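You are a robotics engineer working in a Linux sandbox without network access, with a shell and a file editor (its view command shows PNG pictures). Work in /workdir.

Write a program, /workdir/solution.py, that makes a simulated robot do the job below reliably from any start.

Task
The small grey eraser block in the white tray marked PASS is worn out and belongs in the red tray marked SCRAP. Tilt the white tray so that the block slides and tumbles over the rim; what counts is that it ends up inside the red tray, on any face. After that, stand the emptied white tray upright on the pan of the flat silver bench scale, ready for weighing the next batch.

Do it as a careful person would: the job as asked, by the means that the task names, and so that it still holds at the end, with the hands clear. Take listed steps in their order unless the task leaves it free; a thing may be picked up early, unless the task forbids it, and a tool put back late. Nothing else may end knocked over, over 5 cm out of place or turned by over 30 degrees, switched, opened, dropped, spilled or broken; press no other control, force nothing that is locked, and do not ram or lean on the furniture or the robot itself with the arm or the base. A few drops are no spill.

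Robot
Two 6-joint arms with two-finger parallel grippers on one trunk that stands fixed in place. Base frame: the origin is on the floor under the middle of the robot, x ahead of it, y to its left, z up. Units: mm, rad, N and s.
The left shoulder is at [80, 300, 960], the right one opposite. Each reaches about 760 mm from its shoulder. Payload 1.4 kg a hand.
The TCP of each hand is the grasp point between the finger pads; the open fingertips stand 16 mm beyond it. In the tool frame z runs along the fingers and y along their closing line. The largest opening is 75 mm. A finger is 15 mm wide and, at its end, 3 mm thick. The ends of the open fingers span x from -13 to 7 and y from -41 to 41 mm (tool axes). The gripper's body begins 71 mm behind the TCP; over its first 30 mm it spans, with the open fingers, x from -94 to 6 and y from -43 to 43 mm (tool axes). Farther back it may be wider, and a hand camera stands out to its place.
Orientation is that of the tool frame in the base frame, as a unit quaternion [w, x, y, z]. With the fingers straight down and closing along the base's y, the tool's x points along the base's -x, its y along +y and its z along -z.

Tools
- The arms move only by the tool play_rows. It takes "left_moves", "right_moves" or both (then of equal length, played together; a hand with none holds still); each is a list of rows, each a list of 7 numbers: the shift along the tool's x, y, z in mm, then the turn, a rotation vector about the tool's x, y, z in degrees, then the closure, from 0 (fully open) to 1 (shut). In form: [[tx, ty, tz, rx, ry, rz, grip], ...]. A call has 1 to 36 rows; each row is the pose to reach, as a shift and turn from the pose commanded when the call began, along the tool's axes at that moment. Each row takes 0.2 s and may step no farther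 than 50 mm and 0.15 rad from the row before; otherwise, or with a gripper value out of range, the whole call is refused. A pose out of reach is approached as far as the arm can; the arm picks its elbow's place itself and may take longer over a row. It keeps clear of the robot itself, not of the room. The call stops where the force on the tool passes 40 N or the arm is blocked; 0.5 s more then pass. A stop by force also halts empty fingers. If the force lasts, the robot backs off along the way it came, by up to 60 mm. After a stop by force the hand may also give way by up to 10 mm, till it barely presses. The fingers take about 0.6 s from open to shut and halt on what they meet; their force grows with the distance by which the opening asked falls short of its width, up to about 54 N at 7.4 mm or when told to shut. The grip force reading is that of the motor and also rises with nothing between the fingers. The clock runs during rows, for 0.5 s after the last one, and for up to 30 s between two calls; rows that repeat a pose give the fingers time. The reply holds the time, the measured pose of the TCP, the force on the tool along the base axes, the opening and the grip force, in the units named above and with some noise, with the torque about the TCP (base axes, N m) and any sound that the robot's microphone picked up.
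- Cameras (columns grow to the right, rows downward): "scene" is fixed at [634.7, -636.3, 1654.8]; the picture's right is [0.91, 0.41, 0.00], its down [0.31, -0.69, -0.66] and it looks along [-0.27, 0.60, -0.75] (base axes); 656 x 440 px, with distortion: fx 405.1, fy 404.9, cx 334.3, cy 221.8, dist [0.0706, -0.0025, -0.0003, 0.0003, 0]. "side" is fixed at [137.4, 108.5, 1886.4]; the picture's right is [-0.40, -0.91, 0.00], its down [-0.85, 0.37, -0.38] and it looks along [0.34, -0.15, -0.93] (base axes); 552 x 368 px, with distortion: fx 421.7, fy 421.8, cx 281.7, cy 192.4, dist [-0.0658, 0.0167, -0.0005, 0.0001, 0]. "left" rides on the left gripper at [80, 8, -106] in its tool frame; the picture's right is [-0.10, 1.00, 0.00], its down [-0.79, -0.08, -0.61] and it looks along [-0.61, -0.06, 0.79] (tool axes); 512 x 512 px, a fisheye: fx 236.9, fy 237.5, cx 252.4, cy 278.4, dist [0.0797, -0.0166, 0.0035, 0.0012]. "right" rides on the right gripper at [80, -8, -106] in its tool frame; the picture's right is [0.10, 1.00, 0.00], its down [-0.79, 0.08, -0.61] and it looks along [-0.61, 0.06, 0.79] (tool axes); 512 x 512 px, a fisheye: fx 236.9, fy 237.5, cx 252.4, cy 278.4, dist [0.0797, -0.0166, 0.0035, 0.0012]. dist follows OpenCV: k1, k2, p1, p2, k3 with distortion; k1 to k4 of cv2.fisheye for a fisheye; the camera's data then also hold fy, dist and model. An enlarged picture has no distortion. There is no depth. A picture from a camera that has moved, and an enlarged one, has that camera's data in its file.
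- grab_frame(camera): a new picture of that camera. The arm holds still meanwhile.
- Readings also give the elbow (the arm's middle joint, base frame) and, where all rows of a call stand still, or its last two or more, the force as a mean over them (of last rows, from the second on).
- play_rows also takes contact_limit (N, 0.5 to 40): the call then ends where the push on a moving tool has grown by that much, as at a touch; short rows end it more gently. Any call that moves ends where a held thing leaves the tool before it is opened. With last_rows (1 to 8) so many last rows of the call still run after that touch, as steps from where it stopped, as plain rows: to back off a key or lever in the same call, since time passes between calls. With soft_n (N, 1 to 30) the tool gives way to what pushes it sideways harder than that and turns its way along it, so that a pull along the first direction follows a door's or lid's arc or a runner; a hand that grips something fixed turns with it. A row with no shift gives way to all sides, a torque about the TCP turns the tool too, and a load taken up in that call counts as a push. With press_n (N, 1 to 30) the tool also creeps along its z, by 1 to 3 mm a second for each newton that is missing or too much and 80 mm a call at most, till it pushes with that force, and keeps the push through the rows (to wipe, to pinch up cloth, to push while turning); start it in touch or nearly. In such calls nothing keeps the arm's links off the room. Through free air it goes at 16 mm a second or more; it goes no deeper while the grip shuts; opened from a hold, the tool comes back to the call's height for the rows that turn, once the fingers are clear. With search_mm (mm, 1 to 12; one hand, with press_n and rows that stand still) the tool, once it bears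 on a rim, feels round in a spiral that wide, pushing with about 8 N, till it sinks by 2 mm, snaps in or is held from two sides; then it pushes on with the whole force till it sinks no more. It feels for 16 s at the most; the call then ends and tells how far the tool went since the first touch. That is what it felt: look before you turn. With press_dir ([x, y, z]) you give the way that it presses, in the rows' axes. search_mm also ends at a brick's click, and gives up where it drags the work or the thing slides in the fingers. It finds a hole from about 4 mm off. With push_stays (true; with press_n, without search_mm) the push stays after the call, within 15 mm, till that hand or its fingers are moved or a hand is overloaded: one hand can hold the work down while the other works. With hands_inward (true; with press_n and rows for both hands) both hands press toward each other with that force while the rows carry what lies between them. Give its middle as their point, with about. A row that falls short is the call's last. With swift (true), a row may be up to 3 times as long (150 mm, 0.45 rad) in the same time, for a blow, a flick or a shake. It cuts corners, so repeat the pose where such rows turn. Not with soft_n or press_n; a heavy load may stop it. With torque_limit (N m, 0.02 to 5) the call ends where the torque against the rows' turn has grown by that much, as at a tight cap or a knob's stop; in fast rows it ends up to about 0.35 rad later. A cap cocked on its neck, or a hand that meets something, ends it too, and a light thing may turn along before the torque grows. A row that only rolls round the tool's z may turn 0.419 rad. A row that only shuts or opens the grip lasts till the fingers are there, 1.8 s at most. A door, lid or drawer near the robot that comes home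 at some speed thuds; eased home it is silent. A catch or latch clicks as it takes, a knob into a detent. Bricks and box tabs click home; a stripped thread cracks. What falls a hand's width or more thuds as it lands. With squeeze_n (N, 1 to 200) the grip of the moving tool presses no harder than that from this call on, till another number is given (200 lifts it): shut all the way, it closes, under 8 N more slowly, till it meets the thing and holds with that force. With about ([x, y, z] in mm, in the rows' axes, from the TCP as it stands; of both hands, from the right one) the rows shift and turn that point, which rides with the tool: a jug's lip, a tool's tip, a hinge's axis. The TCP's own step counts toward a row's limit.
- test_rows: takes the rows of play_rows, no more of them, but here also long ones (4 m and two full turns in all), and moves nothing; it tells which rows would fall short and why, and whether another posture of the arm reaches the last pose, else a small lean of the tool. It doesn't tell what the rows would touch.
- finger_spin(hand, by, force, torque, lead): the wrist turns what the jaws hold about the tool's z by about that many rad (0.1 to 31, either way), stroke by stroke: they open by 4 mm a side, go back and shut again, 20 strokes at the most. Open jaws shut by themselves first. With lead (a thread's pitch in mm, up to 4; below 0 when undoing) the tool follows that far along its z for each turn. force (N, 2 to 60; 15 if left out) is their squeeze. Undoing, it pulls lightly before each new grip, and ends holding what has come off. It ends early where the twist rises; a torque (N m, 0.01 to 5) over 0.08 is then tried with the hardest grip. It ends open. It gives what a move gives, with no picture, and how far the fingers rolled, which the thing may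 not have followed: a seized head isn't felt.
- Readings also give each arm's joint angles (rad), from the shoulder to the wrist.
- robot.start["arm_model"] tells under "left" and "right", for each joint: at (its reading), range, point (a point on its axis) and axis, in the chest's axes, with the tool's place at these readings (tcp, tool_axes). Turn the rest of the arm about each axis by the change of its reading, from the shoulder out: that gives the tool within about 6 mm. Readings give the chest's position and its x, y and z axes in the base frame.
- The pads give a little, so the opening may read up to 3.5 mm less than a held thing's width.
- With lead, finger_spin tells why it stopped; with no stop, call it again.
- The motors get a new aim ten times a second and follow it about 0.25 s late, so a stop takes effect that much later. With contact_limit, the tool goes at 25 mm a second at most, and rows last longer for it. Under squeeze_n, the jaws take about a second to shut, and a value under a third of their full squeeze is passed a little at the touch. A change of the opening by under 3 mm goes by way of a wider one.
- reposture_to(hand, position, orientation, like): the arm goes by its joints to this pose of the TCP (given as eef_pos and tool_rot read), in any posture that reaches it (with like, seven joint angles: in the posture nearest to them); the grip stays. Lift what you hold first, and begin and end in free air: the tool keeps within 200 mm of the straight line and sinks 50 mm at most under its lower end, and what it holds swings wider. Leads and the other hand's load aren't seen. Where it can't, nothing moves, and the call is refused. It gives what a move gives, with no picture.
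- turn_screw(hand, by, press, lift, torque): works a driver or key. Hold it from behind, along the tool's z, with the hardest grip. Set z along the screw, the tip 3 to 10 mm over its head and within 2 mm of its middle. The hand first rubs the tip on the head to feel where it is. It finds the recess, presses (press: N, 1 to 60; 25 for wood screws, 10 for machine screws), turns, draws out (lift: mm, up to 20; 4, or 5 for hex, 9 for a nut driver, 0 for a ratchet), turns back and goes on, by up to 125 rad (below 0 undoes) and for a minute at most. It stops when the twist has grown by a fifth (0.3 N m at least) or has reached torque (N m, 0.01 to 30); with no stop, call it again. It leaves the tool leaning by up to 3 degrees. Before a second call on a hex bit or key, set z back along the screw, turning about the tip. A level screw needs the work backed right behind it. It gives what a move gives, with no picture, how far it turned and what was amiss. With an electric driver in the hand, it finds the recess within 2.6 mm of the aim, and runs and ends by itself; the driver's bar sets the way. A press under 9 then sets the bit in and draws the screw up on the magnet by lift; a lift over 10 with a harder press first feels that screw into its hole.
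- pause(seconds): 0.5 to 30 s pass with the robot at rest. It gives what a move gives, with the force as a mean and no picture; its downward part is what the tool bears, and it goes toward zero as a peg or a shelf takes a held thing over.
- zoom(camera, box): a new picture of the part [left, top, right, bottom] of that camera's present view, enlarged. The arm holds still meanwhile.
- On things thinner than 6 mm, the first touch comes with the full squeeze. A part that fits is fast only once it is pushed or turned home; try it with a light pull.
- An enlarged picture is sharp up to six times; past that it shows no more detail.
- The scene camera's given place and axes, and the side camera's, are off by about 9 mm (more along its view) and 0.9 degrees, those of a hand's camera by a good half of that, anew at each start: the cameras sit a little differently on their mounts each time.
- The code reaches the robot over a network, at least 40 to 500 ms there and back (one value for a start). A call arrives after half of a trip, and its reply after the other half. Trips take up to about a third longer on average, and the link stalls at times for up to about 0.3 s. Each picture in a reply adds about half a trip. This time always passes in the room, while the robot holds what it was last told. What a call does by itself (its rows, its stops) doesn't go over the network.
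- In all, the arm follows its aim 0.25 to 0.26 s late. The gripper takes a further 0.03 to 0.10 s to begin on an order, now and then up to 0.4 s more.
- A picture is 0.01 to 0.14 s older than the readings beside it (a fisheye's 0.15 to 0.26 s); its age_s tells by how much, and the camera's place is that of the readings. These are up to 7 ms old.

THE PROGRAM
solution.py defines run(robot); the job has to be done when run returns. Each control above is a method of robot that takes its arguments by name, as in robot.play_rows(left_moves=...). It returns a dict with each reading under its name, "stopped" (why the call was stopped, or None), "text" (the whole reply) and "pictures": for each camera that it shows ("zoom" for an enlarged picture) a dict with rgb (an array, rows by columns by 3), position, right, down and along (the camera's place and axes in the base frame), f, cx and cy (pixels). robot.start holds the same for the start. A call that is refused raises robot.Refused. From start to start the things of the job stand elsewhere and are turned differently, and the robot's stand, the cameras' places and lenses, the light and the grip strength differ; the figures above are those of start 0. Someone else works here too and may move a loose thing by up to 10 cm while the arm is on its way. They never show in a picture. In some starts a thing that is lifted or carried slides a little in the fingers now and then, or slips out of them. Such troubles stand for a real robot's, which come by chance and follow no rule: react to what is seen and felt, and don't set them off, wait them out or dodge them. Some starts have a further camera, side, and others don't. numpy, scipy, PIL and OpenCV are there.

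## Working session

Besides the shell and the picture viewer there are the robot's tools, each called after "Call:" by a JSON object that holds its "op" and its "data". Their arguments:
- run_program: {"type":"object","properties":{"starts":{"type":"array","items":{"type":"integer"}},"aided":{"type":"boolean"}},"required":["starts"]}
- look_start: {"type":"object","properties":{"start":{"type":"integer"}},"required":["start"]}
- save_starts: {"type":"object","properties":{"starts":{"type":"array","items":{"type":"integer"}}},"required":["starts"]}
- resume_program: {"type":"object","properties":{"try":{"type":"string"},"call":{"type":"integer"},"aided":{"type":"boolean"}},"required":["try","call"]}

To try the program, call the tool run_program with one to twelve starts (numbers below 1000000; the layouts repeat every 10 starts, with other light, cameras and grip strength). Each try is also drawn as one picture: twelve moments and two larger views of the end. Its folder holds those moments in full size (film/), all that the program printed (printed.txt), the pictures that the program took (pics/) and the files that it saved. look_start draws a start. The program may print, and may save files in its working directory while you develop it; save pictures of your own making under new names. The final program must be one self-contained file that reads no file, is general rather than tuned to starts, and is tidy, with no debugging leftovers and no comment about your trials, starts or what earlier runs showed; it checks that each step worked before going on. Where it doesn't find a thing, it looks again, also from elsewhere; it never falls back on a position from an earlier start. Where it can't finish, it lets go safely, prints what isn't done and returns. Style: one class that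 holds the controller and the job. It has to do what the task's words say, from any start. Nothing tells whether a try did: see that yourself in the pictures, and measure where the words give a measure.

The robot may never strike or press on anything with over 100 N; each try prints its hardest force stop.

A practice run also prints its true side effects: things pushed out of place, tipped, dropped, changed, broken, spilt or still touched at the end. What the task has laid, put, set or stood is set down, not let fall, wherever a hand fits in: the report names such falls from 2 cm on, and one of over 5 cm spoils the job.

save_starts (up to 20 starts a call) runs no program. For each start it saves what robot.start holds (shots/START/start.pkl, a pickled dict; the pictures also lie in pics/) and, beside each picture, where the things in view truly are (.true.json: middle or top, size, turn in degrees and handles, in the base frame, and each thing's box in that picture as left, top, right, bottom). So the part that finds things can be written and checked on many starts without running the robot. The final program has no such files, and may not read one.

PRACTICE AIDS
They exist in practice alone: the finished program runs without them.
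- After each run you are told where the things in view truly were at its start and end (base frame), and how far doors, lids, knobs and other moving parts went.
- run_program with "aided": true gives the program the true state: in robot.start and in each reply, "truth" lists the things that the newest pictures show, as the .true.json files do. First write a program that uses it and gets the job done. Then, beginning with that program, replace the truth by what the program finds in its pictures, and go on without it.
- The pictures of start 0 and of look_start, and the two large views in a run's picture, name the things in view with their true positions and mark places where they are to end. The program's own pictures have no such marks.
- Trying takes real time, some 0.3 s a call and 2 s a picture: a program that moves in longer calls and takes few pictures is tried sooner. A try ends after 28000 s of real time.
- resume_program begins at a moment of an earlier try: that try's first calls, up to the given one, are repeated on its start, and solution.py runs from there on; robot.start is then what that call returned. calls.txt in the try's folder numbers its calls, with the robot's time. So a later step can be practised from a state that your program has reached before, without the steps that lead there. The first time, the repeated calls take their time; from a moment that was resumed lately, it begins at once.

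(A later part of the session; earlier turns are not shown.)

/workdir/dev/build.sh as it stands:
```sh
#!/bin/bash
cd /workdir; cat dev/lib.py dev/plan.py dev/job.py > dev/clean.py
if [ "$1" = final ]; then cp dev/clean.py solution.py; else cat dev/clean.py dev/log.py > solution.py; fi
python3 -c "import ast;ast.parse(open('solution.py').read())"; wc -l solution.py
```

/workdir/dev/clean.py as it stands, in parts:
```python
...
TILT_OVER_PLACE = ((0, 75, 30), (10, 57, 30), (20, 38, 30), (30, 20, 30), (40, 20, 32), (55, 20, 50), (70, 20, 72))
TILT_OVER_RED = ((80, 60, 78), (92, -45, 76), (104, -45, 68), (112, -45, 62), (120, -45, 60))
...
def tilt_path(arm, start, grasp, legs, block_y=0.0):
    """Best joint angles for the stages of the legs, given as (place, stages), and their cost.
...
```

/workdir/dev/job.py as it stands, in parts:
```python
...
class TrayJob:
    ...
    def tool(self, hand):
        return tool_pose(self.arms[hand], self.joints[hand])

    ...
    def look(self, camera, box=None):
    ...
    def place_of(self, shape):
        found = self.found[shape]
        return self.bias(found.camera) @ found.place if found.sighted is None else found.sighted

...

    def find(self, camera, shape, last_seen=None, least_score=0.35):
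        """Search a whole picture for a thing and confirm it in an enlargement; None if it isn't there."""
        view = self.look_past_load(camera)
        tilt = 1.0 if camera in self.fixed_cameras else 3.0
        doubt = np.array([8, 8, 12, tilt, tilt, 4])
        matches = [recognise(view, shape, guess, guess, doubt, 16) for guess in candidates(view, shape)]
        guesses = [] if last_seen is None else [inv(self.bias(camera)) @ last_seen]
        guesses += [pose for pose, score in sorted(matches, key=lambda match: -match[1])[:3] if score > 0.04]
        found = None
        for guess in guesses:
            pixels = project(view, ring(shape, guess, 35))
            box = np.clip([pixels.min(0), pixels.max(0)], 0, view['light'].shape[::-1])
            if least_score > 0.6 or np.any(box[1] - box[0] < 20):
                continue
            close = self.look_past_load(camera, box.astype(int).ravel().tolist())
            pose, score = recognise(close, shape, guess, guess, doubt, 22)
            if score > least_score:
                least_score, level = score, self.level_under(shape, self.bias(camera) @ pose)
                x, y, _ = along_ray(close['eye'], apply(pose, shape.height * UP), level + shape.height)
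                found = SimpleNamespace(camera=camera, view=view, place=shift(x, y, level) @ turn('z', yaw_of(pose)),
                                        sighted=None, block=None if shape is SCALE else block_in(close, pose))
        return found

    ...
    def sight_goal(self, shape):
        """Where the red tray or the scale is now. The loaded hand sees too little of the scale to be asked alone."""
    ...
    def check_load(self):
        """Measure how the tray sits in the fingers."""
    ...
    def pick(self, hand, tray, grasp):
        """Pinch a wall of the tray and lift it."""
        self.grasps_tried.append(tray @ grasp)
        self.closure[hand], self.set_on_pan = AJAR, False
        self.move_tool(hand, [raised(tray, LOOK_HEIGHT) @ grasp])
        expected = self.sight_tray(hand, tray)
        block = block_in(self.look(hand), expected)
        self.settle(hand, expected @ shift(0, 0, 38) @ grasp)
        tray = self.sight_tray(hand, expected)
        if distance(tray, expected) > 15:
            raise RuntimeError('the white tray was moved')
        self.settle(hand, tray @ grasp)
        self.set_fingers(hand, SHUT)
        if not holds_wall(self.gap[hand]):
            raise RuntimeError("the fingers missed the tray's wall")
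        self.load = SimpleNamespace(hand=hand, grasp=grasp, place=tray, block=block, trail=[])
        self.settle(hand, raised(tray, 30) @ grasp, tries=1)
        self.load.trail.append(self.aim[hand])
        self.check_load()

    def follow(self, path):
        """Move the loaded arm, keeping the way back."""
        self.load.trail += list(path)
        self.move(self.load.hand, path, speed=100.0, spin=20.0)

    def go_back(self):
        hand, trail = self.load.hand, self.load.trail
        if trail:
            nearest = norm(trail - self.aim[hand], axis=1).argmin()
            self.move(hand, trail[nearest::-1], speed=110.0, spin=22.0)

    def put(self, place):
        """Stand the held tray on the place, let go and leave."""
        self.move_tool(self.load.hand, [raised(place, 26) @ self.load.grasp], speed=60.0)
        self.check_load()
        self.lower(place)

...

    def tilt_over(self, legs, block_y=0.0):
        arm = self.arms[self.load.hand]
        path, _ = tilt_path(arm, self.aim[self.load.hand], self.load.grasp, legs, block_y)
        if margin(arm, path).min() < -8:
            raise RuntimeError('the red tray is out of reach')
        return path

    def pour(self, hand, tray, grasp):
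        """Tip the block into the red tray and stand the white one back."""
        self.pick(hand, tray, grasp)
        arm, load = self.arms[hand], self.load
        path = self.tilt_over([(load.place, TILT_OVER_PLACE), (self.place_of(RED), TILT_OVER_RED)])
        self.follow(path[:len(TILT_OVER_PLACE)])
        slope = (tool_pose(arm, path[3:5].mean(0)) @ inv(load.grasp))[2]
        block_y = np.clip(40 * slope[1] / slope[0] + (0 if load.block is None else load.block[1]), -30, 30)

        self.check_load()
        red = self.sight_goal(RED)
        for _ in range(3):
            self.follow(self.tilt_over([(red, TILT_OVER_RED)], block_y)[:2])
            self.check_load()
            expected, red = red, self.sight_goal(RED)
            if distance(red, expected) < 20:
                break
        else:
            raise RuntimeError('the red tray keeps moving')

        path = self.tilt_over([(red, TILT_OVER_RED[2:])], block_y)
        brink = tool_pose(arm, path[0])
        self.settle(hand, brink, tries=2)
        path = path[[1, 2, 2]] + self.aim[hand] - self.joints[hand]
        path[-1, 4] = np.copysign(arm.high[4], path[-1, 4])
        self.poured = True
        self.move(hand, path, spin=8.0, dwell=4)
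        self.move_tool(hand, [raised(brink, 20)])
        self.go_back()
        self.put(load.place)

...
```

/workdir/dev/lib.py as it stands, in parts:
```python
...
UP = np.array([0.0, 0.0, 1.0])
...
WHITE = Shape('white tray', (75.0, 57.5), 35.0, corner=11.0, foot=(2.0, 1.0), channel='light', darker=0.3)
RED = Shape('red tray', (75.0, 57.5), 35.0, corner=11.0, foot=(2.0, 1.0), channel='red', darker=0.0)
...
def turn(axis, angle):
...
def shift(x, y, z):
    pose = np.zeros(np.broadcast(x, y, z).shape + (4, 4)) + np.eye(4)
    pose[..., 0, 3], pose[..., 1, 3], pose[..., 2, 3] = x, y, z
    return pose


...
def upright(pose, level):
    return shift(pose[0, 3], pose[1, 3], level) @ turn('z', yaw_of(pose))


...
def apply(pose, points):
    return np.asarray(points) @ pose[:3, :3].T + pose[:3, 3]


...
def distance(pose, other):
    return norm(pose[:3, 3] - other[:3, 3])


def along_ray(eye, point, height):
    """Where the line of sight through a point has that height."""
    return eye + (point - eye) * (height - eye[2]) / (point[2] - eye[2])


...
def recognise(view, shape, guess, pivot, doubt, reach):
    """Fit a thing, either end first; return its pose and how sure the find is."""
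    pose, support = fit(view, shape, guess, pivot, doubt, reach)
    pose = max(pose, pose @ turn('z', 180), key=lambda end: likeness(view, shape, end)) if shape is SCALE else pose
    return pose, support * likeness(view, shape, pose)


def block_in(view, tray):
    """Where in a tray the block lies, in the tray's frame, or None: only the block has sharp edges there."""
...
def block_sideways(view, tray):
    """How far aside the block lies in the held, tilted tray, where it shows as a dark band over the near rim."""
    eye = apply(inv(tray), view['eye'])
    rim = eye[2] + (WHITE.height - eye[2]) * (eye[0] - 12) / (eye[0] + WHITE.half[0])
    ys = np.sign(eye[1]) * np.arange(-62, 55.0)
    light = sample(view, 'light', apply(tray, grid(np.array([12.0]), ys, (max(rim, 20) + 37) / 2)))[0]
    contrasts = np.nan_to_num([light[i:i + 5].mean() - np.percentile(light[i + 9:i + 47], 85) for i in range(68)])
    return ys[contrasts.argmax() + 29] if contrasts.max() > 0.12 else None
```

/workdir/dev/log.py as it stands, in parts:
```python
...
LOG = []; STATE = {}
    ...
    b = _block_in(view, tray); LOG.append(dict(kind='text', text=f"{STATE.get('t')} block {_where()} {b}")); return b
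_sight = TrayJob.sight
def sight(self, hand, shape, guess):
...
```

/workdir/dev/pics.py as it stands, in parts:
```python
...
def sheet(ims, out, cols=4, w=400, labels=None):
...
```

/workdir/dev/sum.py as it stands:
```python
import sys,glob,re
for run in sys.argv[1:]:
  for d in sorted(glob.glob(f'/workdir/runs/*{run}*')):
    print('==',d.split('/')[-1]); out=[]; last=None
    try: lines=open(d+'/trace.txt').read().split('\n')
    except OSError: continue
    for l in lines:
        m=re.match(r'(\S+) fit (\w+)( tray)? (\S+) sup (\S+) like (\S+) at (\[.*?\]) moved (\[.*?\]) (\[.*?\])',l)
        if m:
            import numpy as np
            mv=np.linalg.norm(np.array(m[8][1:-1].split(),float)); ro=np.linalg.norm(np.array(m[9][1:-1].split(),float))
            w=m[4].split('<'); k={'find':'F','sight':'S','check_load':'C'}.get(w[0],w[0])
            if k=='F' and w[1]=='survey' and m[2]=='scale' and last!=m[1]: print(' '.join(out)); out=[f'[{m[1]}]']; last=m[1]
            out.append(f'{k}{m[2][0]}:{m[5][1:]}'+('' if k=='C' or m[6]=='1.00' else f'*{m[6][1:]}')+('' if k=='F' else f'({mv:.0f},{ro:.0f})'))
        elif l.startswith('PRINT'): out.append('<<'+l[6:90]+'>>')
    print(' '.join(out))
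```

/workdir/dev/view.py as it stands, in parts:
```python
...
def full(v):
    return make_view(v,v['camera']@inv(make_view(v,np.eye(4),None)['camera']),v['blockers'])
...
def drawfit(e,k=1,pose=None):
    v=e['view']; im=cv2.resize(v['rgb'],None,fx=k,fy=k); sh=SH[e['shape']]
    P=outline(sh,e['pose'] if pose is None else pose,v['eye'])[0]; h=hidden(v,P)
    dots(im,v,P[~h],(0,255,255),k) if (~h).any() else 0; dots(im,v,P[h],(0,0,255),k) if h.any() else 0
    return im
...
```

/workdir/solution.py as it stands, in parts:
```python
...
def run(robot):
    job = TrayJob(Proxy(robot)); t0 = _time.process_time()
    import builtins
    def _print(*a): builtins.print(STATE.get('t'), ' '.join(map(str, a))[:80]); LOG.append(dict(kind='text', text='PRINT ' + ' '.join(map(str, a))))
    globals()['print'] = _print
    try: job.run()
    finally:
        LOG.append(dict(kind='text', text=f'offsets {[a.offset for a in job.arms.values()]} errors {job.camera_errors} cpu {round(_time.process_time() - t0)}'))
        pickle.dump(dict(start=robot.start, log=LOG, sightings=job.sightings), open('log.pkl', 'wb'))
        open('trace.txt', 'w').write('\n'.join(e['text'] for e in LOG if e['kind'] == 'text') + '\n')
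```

```bash
cd /workdir && python3 - <<'EOF'
p='dev/lib.py'; s=open(p).read()
s=s.replace("contrasts.max() > 0.12","contrasts.max() > 0.2")
open(p,'w').write(s)
p='dev/job.py'; s=open(p).read()
s=s.replace("        block = block_in(self.look(hand), expected)\n","")
s=s.replace("place=tray, block=block, trail=[])","place=tray, block_y=0.0, trail=[])")
s=s.replace('''    def tilt_over(self, legs, block_y=0.0):
        arm = self.arms[self.load.hand]
        path, _ = tilt_path(arm, self.aim[self.load.hand], self.load.grasp, legs, block_y)
''','''    def take_aim(self):
        """Measure the tilted tray and the block in it; return where the red tray is."""
        self.check_load()
        load = self.load
        block_y = block_sideways(self.look(load.hand), self.tool(load.hand) @ inv(load.grasp))
        load.block_y = load.block_y if block_y is None else block_y
        return self.sight_goal(RED)

    def tilt_over(self, *legs):
        arm = self.arms[self.load.hand]
        path, _ = tilt_path(arm, self.aim[self.load.hand], self.load.grasp, legs, self.load.block_y)
''')
a=s.index("        arm, load = self.arms[hand], self.load\n"); b=s.index("        brink = tool_pose")
s=s[:a]+'''        arm, place = self.arms[hand], self.load.place
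        path = self.tilt_over((place, TILT_OVER_PLACE), (self.place_of(RED), TILT_OVER_RED))
        self.follow(path[:len(TILT_OVER_PLACE)])

        red = self.take_aim()
        for _ in range(3):
            self.follow(self.tilt_over((red, TILT_OVER_RED))[:2])
            expected, red = red, self.take_aim()
            if distance(red, expected) < 20:
                break
        else:
            raise RuntimeError('the red tray keeps moving')

        path = self.tilt_over((red, TILT_OVER_RED[2:]))
'''+s[b:]
s=s.replace("        self.go_back()\n        self.put(load.place)","        self.go_back()\n        self.put(place)")
open(p,'w').write(s)
p='dev/log.py'; s=open(p).read()
s=s.replace("_sight = TrayJob.sight","""_block_sideways = block_sideways
def block_sideways(view, tray):
    b = _block_sideways(view, tray); LOG.append(dict(kind='text', text=f"{STATE.get('t')} sideways {b}")); return b
_sight = TrayJob.sight""")
open(p,'w').write(s)
EOF
dev/build.sh; cat > /tmp/s8.py <<'EOF'
exec(open('/workdir/dev/view.py').read().split("if __name__")[0])
ims=[];lab=[]
for run in ('013_start44','014_start59','014_start62'):
    L=load(run)['log']; E=[e for e in L if e['kind']=='fit' and e['where'].startswith('find<survey') and e['shape']=='white tray']
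    for e in ([E[-1]] if run[-1]!='2' else [E[-3]]):
        v=full(e['view']); rng=np.random.default_rng(0)
        for off in (0,10,10,16,16,22):
            a=rng.uniform(0,6.3); g=shift(off*np.cos(a),off*np.sin(a),0)@upright(e['pose'],e['pose'][2,3])@turn('z',rng.normal()*2)
            if off in (0,16,22):
                p,s=recognise(v,WHITE,g,g,np.array([8,8,12,1,1,4]),22); ims.append(drawfit(e,pose=p)); lab.append(f"{s:.2f} {p[:3,3].round()} {along_ray(v['eye'],apply(p,35*UP),953).round()}")
sheet(ims,'/tmp/a.png',cols=4,w=480,labels=lab)
EOF
python3 /tmp/s8.py
```

```text
1074 solution.py
```

View /tmp/a.png

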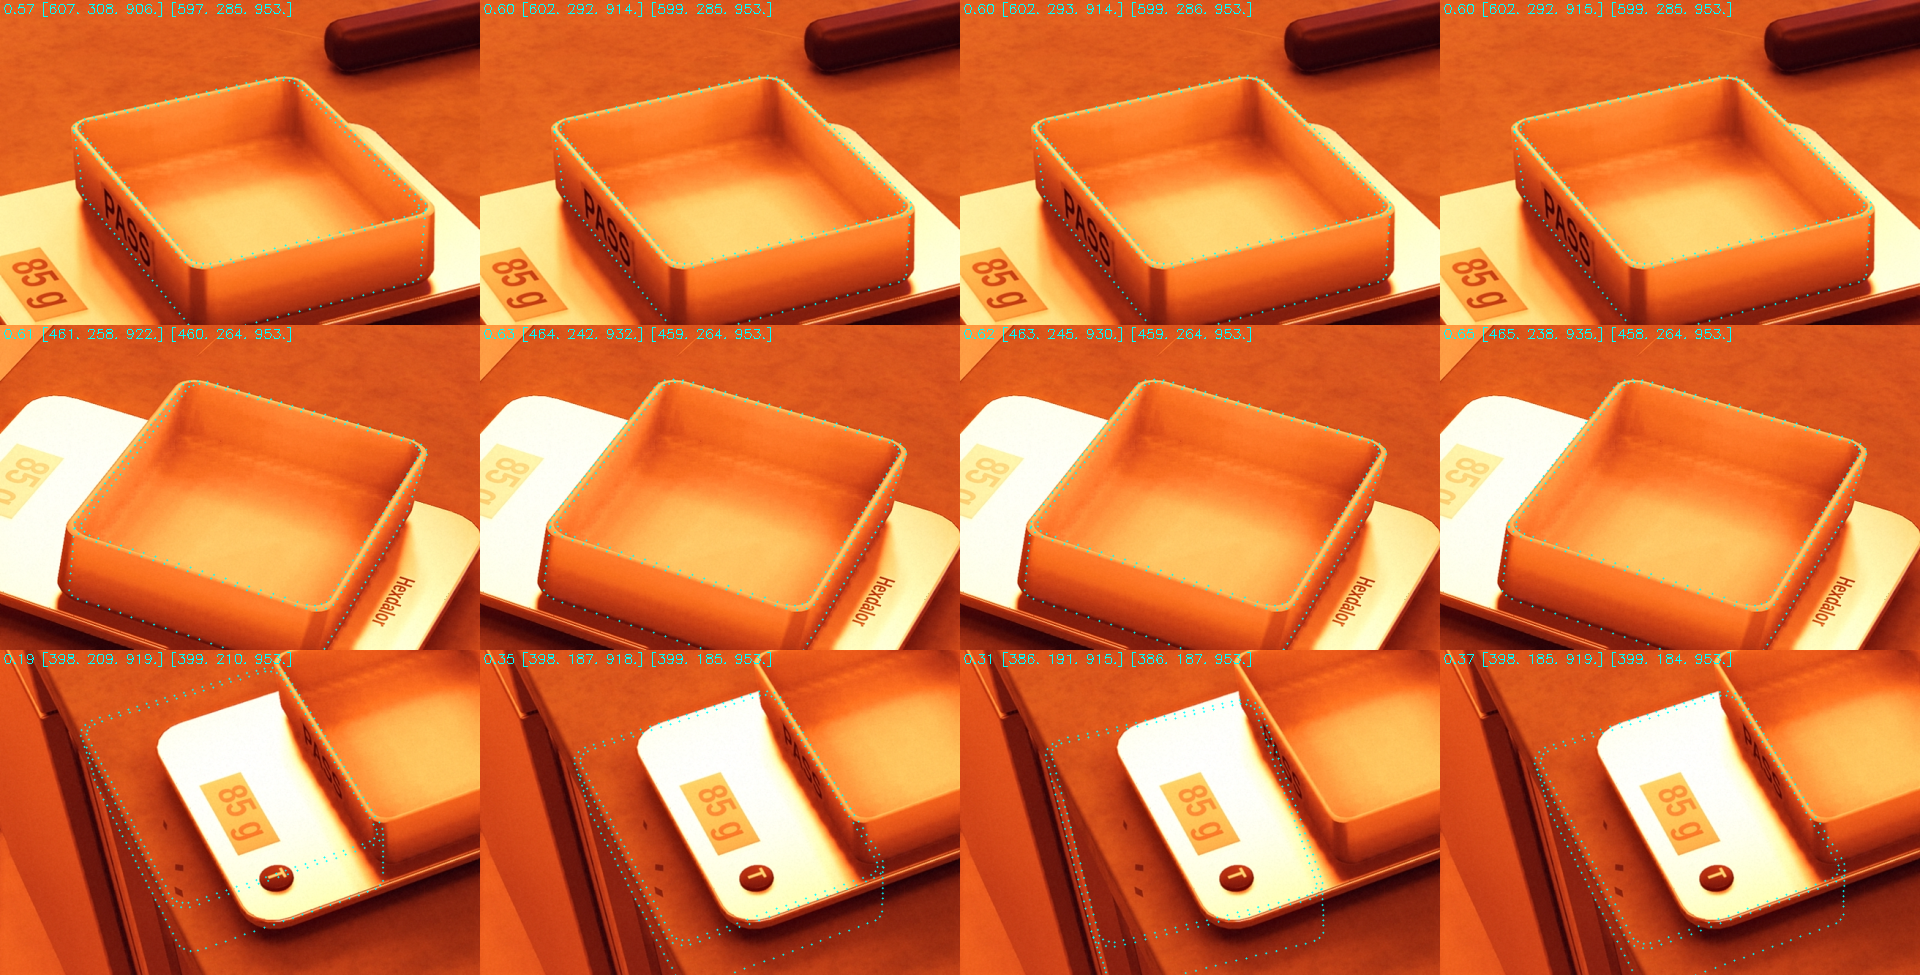

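```bash
cd /workdir && sed -i 's/least_score=0.35/least_score=0.42/' dev/job.py && dev/build.sh && cat /tmp/t7.py && grep -h "find<survey" runs/01[0-4]*/trace.txt | grep " fit " | awk '{for(i=1;i<=NF;i++){if($i=="sup")s=$(i+1); if($i=="like")l=$(i+1)}; printf "%s %.1f\n",$3,s*l}' | sort | uniq -c | tr '\n' ';'
```

```text
1074 solution.py
exec(open('/workdir/dev/lib.py').read())
import pickle,os,glob,json,time
np.set_printoptions(precision=2,suppress=True,linewidth=170)
def truth_of(n):
    th={}
    for f in glob.glob(f'/workdir/shots/{n}/pics/*.true.json'):
        for t in json.load(open(f))['things']: th[(t['name'],tuple(t.get('centre',t.get('top'))))]=t
    th=list(th.values()); tr=sorted([t for t in th if t['name']=='parts tray'],key=lambda t:t['centre'][1])
    s=[t for t in th if t['name']=='bench scale'][0]
    P=lambda t,d=0: shift(*t['centre'][:2],900)@turn('z',t['yaw']+d)
    return P(tr[1]),P(tr[0]),P(s,90)
def read_pose(rep,h):
    T=shift(*rep[h+'_eef_pos']); T[:3,:3]=Rotation.from_quat(np.roll(rep[h+'_tool_rot'],-1)).as_matrix(); return T
if __name__=='__main__':
  for n in sorted(map(int,os.listdir("/workdir/shots")))[::2]:
    st=pickle.load(open(f'/workdir/shots/{n}/start.pkl','rb')); W,R,S=truth_of(n); line=f'{n:2d}'
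    arms={h:arm_geometry(st['arm_model'][h],np.array(st['chest position'])) for h in ('left','right')}
    B=np.vstack([arm_spheres(a,joints_for(a,read_pose(st,h)),75) for h,a in arms.items()])
    for cam in ('scene','side'):
        v=make_view(st['pictures'][cam],np.eye(4),B)
        for sh,T in ((RED,R),(WHITE,W),(SCALE,S)):
            t0=time.time(); c=[]
            for X in candidates(v,sh):
                X,sup=fit(v,sh,X,X,np.array([8,8,12,1,1,4.]),16)
                for Y in (X,X@turn('z',180)):
                    ok=norm(Y[:2,3]-T[:2,3])<45 and abs((yaw_of(Y)-yaw_of(T)+90)%180-90)<10
                    c.append((sup*likeness(v,sh,Y),ok,Y))
            good=max([(s,i) for i,(s,ok,Y) in enumerate(c) if ok]+[(0,-1)]); bad=max([s for s,ok,Y in c if not ok]+[0])
            b=block_in(v,c[good[1]][2]) if sh is not SCALE and good[1]>=0 else None
            line+=f' | {good[0]:.2f}/{bad:.2f}'+('!' if bad>=good[0] else ' ')+(f'{b.round()}' if b is not None else '')
    print(line,f'{time.time()-t0:.1f}')
  print(arms['right'])
     32 red 0.7;     84 red 0.8;     34 red 0.9;      8 scale 0.0;      3 scale 0.1;      2 scale 0.3;      1 scale 0.4;      2 scale 0.5;      6 scale 0.6;     30 scale 0.7;     67 scale 0.8;     44 scale 0.9;      2 white 0.0;     14 white 0.2;      1 white 0.3;      1 white 0.5;      7 white 0.6;     14 white 0.7;    109 white 0.8;     19 white 0.9;
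```

Call:
{"op": "run_program", "data": {"starts": [66,67,68,69,70,72,73,74,75]}}

```text
start 66: the program ran to its end; ended at 151 s after 84 calls; force stops 0; side effects: none; picture: runs/015_start66/film.png
truly, at the start (base frame, mm): deck eraser block middle [500.0, -100.0, 921.0], turned -90.0 degrees; parts tray middle [439.0, -288.0, 917.0], turned -37.0 degrees; parts tray middle [500.0, -100.0, 917.0], turned -90.0 degrees; bench scale pan top [508.0, 130.0, 918.0], turned -90.0 degrees; bench scale tare button middle [404.0, 75.0, 919.0], slid to -0.0 (shut 0.0, open 2.0); bench scale middle [490.0, 130.0, 909.0], turned -90.0 degrees; main switch middle [347.0, 599.0, 800.0], turned to 90.0 degrees (shut 0.0, open 90.0); dust roller middle [710.0, 299.0, 912.0], turned -90.0 degrees
truly, at the end (base frame, mm): deck eraser block middle [444.0, -292.0, 921.0], turned 116.0 degrees; parts tray middle [439.0, -286.0, 917.0], turned -37.0 degrees; parts tray middle [515.0, 129.0, 935.0], turned -90.0 degrees; bench scale pan top [508.0, 130.0, 918.0], turned -90.0 degrees; bench scale tare button middle [404.0, 75.0, 919.0], slid to -0.0 (shut 0.0, open 2.0); bench scale middle [490.0, 130.0, 909.0], turned -90.0 degrees; main switch middle [347.0, 599.0, 800.0], turned to 90.0 degrees (shut 0.0, open 90.0); suction cup middle [660.0, -260.0, 920.0], turned 10.0 degrees
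truly, parts that move: bench scale tare button slides from 0 (shut) to 2 (open) mm: -0 at the start, -0 to -0 on the way, -0 at the end; main switch turns from 0 (shut) to 90 (open) degrees: 90 at the start, 90 to 90 on the way, 90 at the end; dust roller drum turns from 0 (shut) to 360 (open) degrees: -0 at the start, -0 to -0 on the way, -0 at the end; number pad ok key slides from 0 (shut) to 2 (open) mm: -0 at the start, -0 to -0 on the way, -0 at the end
88.4 Trouble: the white tray was moved.
141.4 Done.

start 67: the program ran to its end; ended at 182 s after 82 calls; force stops 0; side effects: none; picture: runs/015_start67/film.png
truly, at the start (base frame, mm): deck eraser block middle [500.0, -50.0, 921.0], turned -90.0 degrees; parts tray middle [497.0, -381.0, 917.0], turned 126.0 degrees; parts tray middle [500.0, -50.0, 917.0], turned -90.0 degrees; bench scale pan top [508.0, 180.0, 918.0], turned -90.0 degrees; bench scale tare button middle [404.0, 125.0, 919.0], slid to -0.0 (shut 0.0, open 2.0); bench scale middle [490.0, 180.0, 909.0], turned -90.0 degrees; main switch middle [347.0, 649.0, 800.0], turned to 90.0 degrees (shut 0.0, open 90.0); suction cup middle [660.0, -210.0, 920.0], turned 10.0 degrees; torn suction cup middle [700.0, -280.0, 920.0], turned 10.0 degrees; dust roller middle [710.0, 349.0, 912.0], turned -90.0 degrees; test coupon middle [680.0, -90.0, 901.0], turned -104.0 degrees
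truly, at the end (base frame, mm): deck eraser block middle [502.0, -382.0, 921.0], turned 105.0 degrees; parts tray middle [497.0, -381.0, 917.0], turned 126.0 degrees; parts tray middle [507.0, 180.0, 935.0], turned -91.0 degrees; bench scale pan top [508.0, 180.0, 918.0], turned -90.0 degrees; bench scale tare button middle [404.0, 125.0, 919.0], slid to -0.0 (shut 0.0, open 2.0); bench scale middle [490.0, 180.0, 909.0], turned -90.0 degrees; suction cup middle [660.0, -210.0, 920.0], turned 10.0 degrees
truly, parts that move: bench scale tare button slides from 0 (shut) to 2 (open) mm: -0 at the start, -0 to -0 on the way, -0 at the end; main switch turns from 0 (shut) to 90 (open) degrees: 90 at the start, 90 to 90 on the way, 90 at the end; exposure timer turns from 0 (shut) to 180 (open) degrees: 0 at the start, 0 to 0 on the way, 0 at the end; dust roller drum turns from 0 (shut) to 360 (open) degrees: -0 at the start, -0 to -0 on the way, -0 at the end
109.1 Trouble: the white tray was moved.
171.2 Done.

start 68: the program ran to its end; ended at 131 s after 74 calls; force stops 0; side effects: none; picture: runs/015_start68/film.png
truly, at the start (base frame, mm): deck eraser block middle [500.0, 0.0, 921.0], turned -90.0 degrees; parts tray middle [562.0, -283.0, 917.0], turned 81.0 degrees; parts tray middle [500.0, 0.0, 917.0], turned -90.0 degrees; bench scale pan top [508.0, 230.0, 918.0], turned -90.0 degrees; bench scale tare button middle [404.0, 175.0, 919.0], slid to -0.0 (shut 0.0, open 2.0); bench scale middle [490.0, 230.0, 909.0], turned -90.0 degrees; suction cup middle [660.0, -160.0, 920.0], turned 10.0 degrees; torn suction cup middle [700.0, -230.0, 920.0], turned 10.0 degrees; dust roller middle [710.0, 399.0, 912.0], turned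 -90.0 degrees; main switch middle [347.0, 699.0, 800.0], turned to 90.0 degrees (shut 0.0, open 90.0)
truly, at the end (base frame, mm): deck eraser block middle [553.0, -285.0, 921.0], turned 114.0 degrees; parts tray middle [561.0, -281.0, 917.0], turned 81.0 degrees; parts tray middle [515.0, 223.0, 935.0], turned -93.0 degrees; bench scale pan top [508.0, 230.0, 918.0], turned -90.0 degrees; bench scale tare button middle [404.0, 175.0, 919.0], slid to -0.0 (shut 0.0, open 2.0); bench scale middle [490.0, 230.0, 909.0], turned -90.0 degrees
truly, parts that move: bench scale tare button slides from 0 (shut) to 2 (open) mm: -0 at the start, -0 to -0 on the way, -0 at the end; main switch turns from 0 (shut) to 90 (open) degrees: 90 at the start, 90 to 90 on the way, 90 at the end; exposure timer turns from 0 (shut) to 180 (open) degrees: 0 at the start, 0 to 0 on the way, 0 at the end; exposure box start button slides from 0 (shut) to 4 (open) mm: -0 at the start, -0 to -0 on the way, -0 at the end; dust roller drum turns from 0 (shut) to 360 (open) degrees: -0 at the start, -0 to -0 on the way, -0 at the end; number pad ok key slides from 0 (shut) to 2 (open) mm: -0 at the start, -0 to -0 on the way, -0 at the end; number pad clear key slides from 0 (shut) to 2 (open) mm: -0 at the start, -0 to -0 on the way, -0 at the end
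123.7 Done.

start 69: the program ran to its end; ended at 157 s after 80 calls; force stops 0; side effects: none; picture: runs/015_start69/film.png
truly, at the start (base frame, mm): deck eraser block middle [450.0, 0.0, 921.0], turned -90.0 degrees; parts tray middle [379.0, -252.0, 917.0], turned 25.0 degrees; parts tray middle [450.0, 0.0, 917.0], turned -90.0 degrees; bench scale pan top [458.0, 230.0, 918.0], turned -90.0 degrees; bench scale tare button middle [354.0, 175.0, 919.0], slid to -0.0 (shut 0.0, open 2.0); bench scale middle [440.0, 230.0, 909.0], turned -90.0 degrees; dust roller middle [660.0, 399.0, 912.0], turned -90.0 degrees; test coupon middle [660.0, 100.0, 901.0], turned -82.0 degrees
truly, at the end (base frame, mm): deck eraser block middle [375.0, -244.0, 921.0], turned 136.0 degrees; parts tray middle [379.0, -252.0, 917.0], turned 25.0 degrees; parts tray middle [455.0, 230.0, 935.0], turned -89.0 degrees; bench scale pan top [458.0, 230.0, 918.0], turned -90.0 degrees; bench scale tare button middle [354.0, 175.0, 919.0], slid to -0.0 (shut 0.0, open 2.0); bench scale middle [440.0, 230.0, 909.0], turned -90.0 degrees; dust roller middle [660.0, 399.0, 912.0], turned -90.0 degrees; suction cup middle [610.0, -160.0, 920.0], turned 10.0 degrees; torn suction cup middle [650.0, -230.0, 920.0], turned 10.0 degrees
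truly, parts that move: bench scale tare button slides from 0 (shut) to 2 (open) mm: -0 at the start, -0 to -0 on the way, -0 at the end; main switch turns from 0 (shut) to 90 (open) degrees: 90 at the start, 90 to 90 on the way, 90 at the end; dust roller drum turns from 0 (shut) to 360 (open) degrees: -0 at the start, -0 to -0 on the way, -0 at the end; number pad ok key slides from 0 (shut) to 2 (open) mm: -0 at the start, -0 to -0 on the way, -0 at the end
92.8 Trouble: the white tray was moved.
148.0 Done.

start 70: the program ran to its end; ended at 153 s after 75 calls; force stops 0; side effects: none; picture: runs/015_start70/film.png
truly, at the start (base frame, mm): deck eraser block middle [500.0, 50.0, 921.0], turned -90.0 degrees; parts tray middle [542.0, -292.0, 917.0], turned -110.0 degrees; parts tray middle [500.0, 50.0, 917.0], turned -90.0 degrees; bench scale pan top [508.0, 280.0, 918.0], turned -90.0 degrees; bench scale tare button middle [404.0, 225.0, 919.0], slid to -0.0 (shut 0.0, open 2.0); bench scale middle [490.0, 280.0, 909.0], turned -90.0 degrees; suction cup middle [660.0, -110.0, 920.0], turned 10.0 degrees; torn suction cup middle [700.0, -180.0, 920.0], turned 10.0 degrees; dust roller middle [710.0, 449.0, 912.0], turned -90.0 degrees; test coupon middle [710.0, 150.0, 901.0], turned -82.0 degrees
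truly, at the end (base frame, mm): deck eraser block middle [539.0, -296.0, 921.0], turned 113.0 degrees; parts tray middle [543.0, -292.0, 917.0], turned -110.0 degrees; parts tray middle [515.0, 279.0, 935.0], turned -90.0 degrees; bench scale pan top [508.0, 280.0, 918.0], turned -90.0 degrees; bench scale tare button middle [404.0, 225.0, 919.0], slid to -0.0 (shut 0.0, open 2.0); bench scale middle [490.0, 280.0, 909.0], turned -90.0 degrees
truly, parts that move: bench scale tare button slides from 0 (shut) to 2 (open) mm: -0 at the start, -0 to -0 on the way, -0 at the end; exposure timer turns from 0 (shut) to 180 (open) degrees: 0 at the start, 0 to 0 on the way, 0 at the end; exposure box start button slides from 0 (shut) to 4 (open) mm: -0 at the start, -0 to -0 on the way, -0 at the end; dust roller drum turns from 0 (shut) to 360 (open) degrees: -0 at the start, -0 to -0 on the way, -0 at the end; number pad ok key slides from 0 (shut) to 2 (open) mm: -0 at the start, -0 to -0 on the way, -0 at the end; number pad clear key slides from 0 (shut) to 2 (open) mm: -0 at the start, -0 to -0 on the way, -0 at the end
142.5 Done.

start 72: the program ran to its end; ended at 154 s after 71 calls; force stops 0; side effects: none; picture: runs/015_start72/film.png
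truly, at the start (base frame, mm): deck eraser block middle [500.0, 0.0, 921.0], turned -90.0 degrees; parts tray middle [602.0, -306.0, 917.0], turned -96.0 degrees; parts tray middle [500.0, 0.0, 917.0], turned -90.0 degrees; bench scale pan top [508.0, 230.0, 918.0], turned -90.0 degrees; bench scale tare button middle [404.0, 175.0, 919.0], slid to -0.0 (shut 0.0, open 2.0); bench scale middle [490.0, 230.0, 909.0], turned -90.0 degrees; suction cup middle [660.0, -160.0, 920.0], turned 10.0 degrees; torn suction cup middle [700.0, -230.0, 920.0], turned 10.0 degrees; dust roller middle [710.0, 399.0, 912.0], turned -90.0 degrees; main switch middle [347.0, 699.0, 800.0], turned to 90.0 degrees (shut 0.0, open 90.0)
truly, at the end (base frame, mm): deck eraser block middle [607.0, -313.0, 921.0], turned 130.0 degrees; parts tray middle [602.0, -305.0, 917.0], turned -96.0 degrees; parts tray middle [511.0, 228.0, 935.0], turned -90.0 degrees; bench scale pan top [508.0, 230.0, 918.0], turned -90.0 degrees; bench scale tare button middle [404.0, 175.0, 919.0], slid to -0.0 (shut 0.0, open 2.0); bench scale middle [490.0, 230.0, 909.0], turned -90.0 degrees
truly, parts that move: bench scale tare button slides from 0 (shut) to 2 (open) mm: -0 at the start, -0 to -0 on the way, -0 at the end; main switch turns from 0 (shut) to 90 (open) degrees: 90 at the start, 90 to 90 on the way, 90 at the end; exposure timer turns from 0 (shut) to 180 (open) degrees: 0 at the start, 0 to 0 on the way, 0 at the end; exposure box start button slides from 0 (shut) to 4 (open) mm: -0 at the start, -0 to -0 on the way, -0 at the end; exposure box lid turns from 0 (shut) to 100 (open) degrees: -0 at the start, -0 to -0 on the way, -0 at the end; dust roller drum turns from 0 (shut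) to 360 (open) degrees: -0 at the start, -0 to -0 on the way, -0 at the end; number pad ok key slides from 0 (shut) to 2 (open) mm: -0 at the start, -0 to -0 on the way, -0 at the end; number pad clear key slides from 0 (shut) to 2 (open) mm: -0 at the start, -0 to -0 on the way, -0 at the end
143.4 Done.

start 73: the program ran to its end; ended at 137 s after 75 calls; force stops 0; side effects: none; picture: runs/015_start73/film.png
truly, at the start (base frame, mm): deck eraser block middle [500.0, 0.0, 921.0], turned -90.0 degrees; parts tray middle [486.0, -238.0, 917.0], turned 121.0 degrees; parts tray middle [500.0, 0.0, 917.0], turned -90.0 degrees; bench scale pan top [508.0, 230.0, 918.0], turned -90.0 degrees; bench scale tare button middle [404.0, 175.0, 919.0], slid to -0.0 (shut 0.0, open 2.0); bench scale middle [490.0, 230.0, 909.0], turned -90.0 degrees; suction cup middle [660.0, -160.0, 920.0], turned 10.0 degrees; torn suction cup middle [700.0, -230.0, 920.0], turned 10.0 degrees; dust roller middle [710.0, 399.0, 912.0], turned -90.0 degrees; main switch middle [347.0, 699.0, 800.0], turned to 90.0 degrees (shut 0.0, open 90.0); test coupon middle [680.0, -40.0, 901.0], turned -104.0 degrees
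truly, at the end (base frame, mm): deck eraser block middle [497.0, -242.0, 921.0], turned 119.0 degrees; parts tray middle [485.0, -237.0, 917.0], turned 121.0 degrees; parts tray middle [509.0, 230.0, 935.0], turned -90.0 degrees; bench scale pan top [508.0, 230.0, 918.0], turned -90.0 degrees; bench scale tare button middle [404.0, 175.0, 919.0], slid to -0.0 (shut 0.0, open 2.0); bench scale middle [490.0, 230.0, 909.0], turned -90.0 degrees
truly, parts that move: bench scale tare button slides from 0 (shut) to 2 (open) mm: -0 at the start, -0 to -0 on the way, -0 at the end; main switch turns from 0 (shut) to 90 (open) degrees: 90 at the start, 90 to 90 on the way, 90 at the end; dust roller drum turns from 0 (shut) to 360 (open) degrees: -0 at the start, -0 to -0 on the way, -0 at the end; number pad three key slides from 0 (shut) to 2 (open) mm: -0 at the start, -0 to -0 on the way, -0 at the end; number pad six key slides from 0 (shut) to 2 (open) mm: -0 at the start, -0 to -0 on the way, -0 at the end; number pad ok key slides from 0 (shut) to 2 (open) mm: -0 at the start, -0 to -0 on the way, -0 at the end; number pad clear key slides from 0 (shut) to 2 (open) mm: -0 at the start, -0 to -0 on the way, -0 at the end
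127.2 Done.

start 74: the program ran to its end; ended at 189 s after 99 calls; force stops 0; side effects: none; picture: runs/015_start74/film.png
truly, at the start (base frame, mm): deck eraser block middle [600.0, 50.0, 921.0], turned -90.0 degrees; parts tray middle [540.0, -259.0, 917.0], turned 83.0 degrees; parts tray middle [600.0, 50.0, 917.0], turned -90.0 degrees; bench scale pan top [608.0, 280.0, 918.0], turned -90.0 degrees; bench scale tare button middle [504.0, 225.0, 919.0], slid to -0.0 (shut 0.0, open 2.0); bench scale middle [590.0, 280.0, 909.0], turned -90.0 degrees; dust roller middle [810.0, 449.0, 912.0], turned -90.0 degrees; test coupon middle [810.0, 150.0, 901.0], turned -82.0 degrees
truly, at the end (base frame, mm): deck eraser block middle [546.0, -263.0, 921.0], turned 110.0 degrees; parts tray middle [541.0, -259.0, 917.0], turned 83.0 degrees; parts tray middle [611.0, 281.0, 935.0], turned -91.0 degrees; bench scale pan top [608.0, 280.0, 918.0], turned -90.0 degrees; bench scale tare button middle [504.0, 225.0, 919.0], slid to -0.0 (shut 0.0, open 2.0); bench scale middle [590.0, 280.0, 909.0], turned -90.0 degrees
truly, parts that move: bench scale tare button slides from 0 (shut) to 2 (open) mm: -0 at the start, -0 to -0 on the way, -0 at the end; dust roller drum turns from 0 (shut) to 360 (open) degrees: -0 at the start, -0 to -0 on the way, -0 at the end
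179.5 Done.

start 75: the program ran to its end; ended at 131 s after 72 calls; force stops 0; side effects: none; picture: runs/015_start75/film.png
truly, at the start (base frame, mm): deck eraser block middle [500.0, -100.0, 921.0], turned -90.0 degrees; parts tray middle [484.0, -443.0, 917.0], turned 68.0 degrees; parts tray middle [500.0, -100.0, 917.0], turned -90.0 degrees; bench scale pan top [508.0, 130.0, 918.0], turned -90.0 degrees; bench scale tare button middle [404.0, 75.0, 919.0], slid to -0.0 (shut 0.0, open 2.0); bench scale middle [490.0, 130.0, 909.0], turned -90.0 degrees; main switch middle [347.0, 599.0, 800.0], turned to 90.0 degrees (shut 0.0, open 90.0); suction cup middle [660.0, -260.0, 920.0], turned 10.0 degrees; dust roller middle [710.0, 299.0, 912.0], turned -90.0 degrees; torn suction cup middle [700.0, -330.0, 920.0], turned 10.0 degrees; test coupon middle [680.0, -140.0, 901.0], turned -104.0 degrees; suction cup middle [750.0, -270.0, 920.0], turned 10.0 degrees
truly, at the end (base frame, mm): deck eraser block middle [485.0, -442.0, 921.0], turned 91.0 degrees; parts tray middle [484.0, -442.0, 917.0], turned 68.0 degrees; parts tray middle [502.0, 129.0, 935.0], turned -89.0 degrees; bench scale pan top [508.0, 130.0, 918.0], turned -90.0 degrees; bench scale tare button middle [404.0, 75.0, 919.0], slid to -0.0 (shut 0.0, open 2.0); bench scale middle [490.0, 130.0, 909.0], turned -90.0 degrees; suction cup middle [660.0, -260.0, 920.0], turned 10.0 degrees
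truly, parts that move: bench scale tare button slides from 0 (shut) to 2 (open) mm: -0 at the start, -0 to -0 on the way, -0 at the end; main switch turns from 0 (shut) to 90 (open) degrees: 90 at the start, 90 to 90 on the way, 90 at the end; exposure timer turns from 0 (shut) to 180 (open) degrees: 0 at the start, 0 to 0 on the way, 0 at the end; dust roller drum turns from 0 (shut) to 360 (open) degrees: -0 at the start, -0 to -0 on the way, -0 at the end; number pad ok key slides from 0 (shut) to 2 (open) mm: -0 at the start, -0 to -0 on the way, -0 at the end
122.6 Done.
```

```bash
cd /workdir && python3 dev/sum.py 015_ | grep -v '^$' | cut -c1-200 | head -40; dev/build.sh && sed -i 's/    job = TrayJob(Proxy(robot)); t0/    job = TrayJob(Proxy(robot)); job.fixed_cameras = []; t0/' solution.py
```

```text
== 015_start66
[5.2] Fs:.93 Fr:.75 Fw:.86 Sw:.69(22,3) Sw:.51(1,0) Cw:.52(2,1) Cw:.52(3,1) Sr:.82(8,2) Cw:.55(1,0) Sr:.91(4,1) Cw:.45(2,3)
[71.5] Fs:.94 Fr:.68*.87 Fr:.70*.85 Fw:.83 Sw:.63(36,6) Sw:.77(64,1) <<Trouble: the white tray was moved.>>
[96.9] Fs:.93 Fr:.70*.83 Fr:.70*.83 Fw:.83 Sw:.69(3,1) Sw:.71(3,0) Cw:.61(2,0) Cw:.59(1,0) Ss:.86*.45(3,1) Fs:.77*.58 Fs:.76*.63 Fs:.46*.45 Fs:.42*.45 Cw:.59(1,0)
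[141.4] Fs:.82 Fr:.72*.83 Fr:.73*.83 Fw:.75 <<Done.>>
== 015_start67
[10.2] Fs:.93 Fr:.76 Fw:.86 Sw:.60(8,2) Sw:.43(2,1) Cw:.50(5,2) Cw:.48(2,1) Sr:.67(12,3) Cw:.45(5,1) Sr:.89(3,0) Cw:.41(8,2)
[87.8] Fs:.92 Fr:.77 Fw:.79 Sw:.75(49,4) Sw:.63(21,0) <<Trouble: the white tray was moved.>>
[117.4] Fs:.80 Fr:.74 Fw:.78 Sw:.59(32,1) Sw:.57(3,0) Cw:.58(3,0) Cw:.62(5,1) Ss:.83(13,1) Fs:.86 Cw:.60(1,0)
[171.2] Fs:.76 Fr:.75 Fw:.60 <<Done.>>
== 015_start68
[9.2] Fs:.94 Fr:.85 Fw:.86 Sw:.62(19,2) Sw:.54(4,1) Cw:.57(5,2) Cw:.54(3,3) Sr:.76(6,2) Cw:.54(2,1) Sr:.89(13,2) Cw:.50(12,4)
[79.0] Fs:.93 Fr:.84 Fw:.80 Sw:.65(15,8) Sw:.66(2,0) Cw:.64(1,1) Cw:.55(0,0) Ss:.68*.45(12,4) Fs:.94 Cw:.55(1,0)
[123.7] Fs:.82 Fr:.84 Fw:.63 <<Done.>>
== 015_start69
[5.5] Fs:.90 Fr:.84 Fw:.84 Sw:.65(8,2) Sw:.45(3,1) Cw:.51(5,1) Cw:.49(2,1) Sr:.80(9,3) Cw:.51(1,0) Sr:.00(0,0) Fr:.76 Cw:.49(1,1)
[76.5] Fs:.89 Fr:.84 Fw:.80 Sw:.75(11,4) Sw:.59(89,1) <<Trouble: the white tray was moved.>>
[100.1] Fs:.89 Fr:.84 Fw:.80 Sw:.65(5,3) Sw:.63(3,0) Cw:.67(3,1) Cw:.60(5,0) Ss:.70*.45(2,1) Fs:.88 Cw:.58(1,0)
[148.0] Fs:.75 Fr:.84 Fw:.61 <<Done.>>
== 015_start70
[10.1] Fs:.90 Fr:.77 Fw:.88 Sw:.61(37,6) Sw:.54(1,0) Cw:.46(2,1) Cw:.51(6,2) Sr:.62(22,5) Cw:.49(2,1) Sr:.86(11,2) Cw:.52(1,1)
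[86.7] Fs:.90 Fr:.76 Fw:.83 Sw:.71(17,2) Sw:.65(2,1) Cw:.61(2,0) Cw:.52(1,0) Ss:.79*.45(5,2) Fs:.90*.45 Fs:.90*.45 Fs:.37*.00 Fs:.56*.00 Cw:.50(1,0)
[142.5] Fs:.77 Fr:.76 Fw:.79 <<Done.>>
== 015_start72
[10.2] Fs:.86 Fr:.75 Fw:.86 Sw:.51(43,3) Sw:.53(6,1) Cw:.54(2,1) Cw:.51(1,1) Sr:.54(17,2) Cw:.50(4,1) Sr:.91(2,0) Cw:.52(5,2)
[89.1] Fs:.77 Fr:.75 Fw:.83 Sw:.59(29,6) Sw:.55(4,0) Cw:.59(5,1) Cw:.54(4,1) Ss:.71*.45(16,5) Fs:.80 Cw:.54(0,0)
[143.4] Fs:.79 Fr:.75 Fw:.61 <<Done.>>
== 015_start73
[9.5] Fs:.93 Fr:.79 Fw:.81 Sw:.69(34,9) Sw:.61(1,0) Cw:.54(2,1) Cw:.51(2,1) Sr:.78(10,4) Cw:.51(2,1) Sr:.00*.00(0,0) Fr:.76 Cw:.54(2,1)
[82.0] Fs:.93 Fr:.79 Fw:.78 Sw:.57(19,4) Sw:.62(1,1) Cw:.52(4,1) Cw:.51(2,0) Ss:.85*.45(12,3) Fs:.88*.45 Fs:.42*.00 Cw:.60(3,1)
[127.2] Fs:.77 Fr:.80 Fw:.79 <<Done.>>
== 015_start74
[9.4] Fs:.87 Fr:.76 Fw:.88 Sw:.68(21,1) Sw:.62(2,1) Cw:.58(3,1) Cw:.48(4,2)
[55.4] Fs:.86 Fr:.77 Fw:.88 Sw:.64(14,3) Sw:.62(1,0) Cw:.59(4,1) Cw:.50(2,2) Sr:.79(6,2) Cw:.52(4,2) Sr:.89(5,1) Cw:.57(4,2)
[124.6] Fs:.86 Fr:.75 Fw:.84 Sw:.65(4,1) Sw:.59(2,1) Cw:.64(5,1) Cw:.46(3,3) Ss:.96*.45(7,1) Fs:.78 Cw:.46(7,4)
[179.5] Fs:.79 Fr:.77 Fw:.63 <<Done.>>
== 015_start75
[9.5] Fs:.95 Fr:.75 Fw:.81 Sw:.62(18,1) Sw:.54(2,1) Cw:.56(6,1) Cw:.50(2,1) Sr:.77(12,1) Cw:.50(1,0) Sr:.88(2,1) Cw:.50(1,1)
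[78.4] Fs:.95 Fr:.71 Fw:.77 Sw:.56(13,2) Sw:.56(4,1) Cw:.56(3,1) Cw:.53(5,1) Ss:.73*.45(1,0) Fs:.76*.45 Fs:.72*.45 Fs:.76*.45 Fs:.54*.45 Cw:.52(1,0)
[122.6] Fs:.81 Fr:.73 Fw:.73 <<Done.>>
1074 solution.py
```

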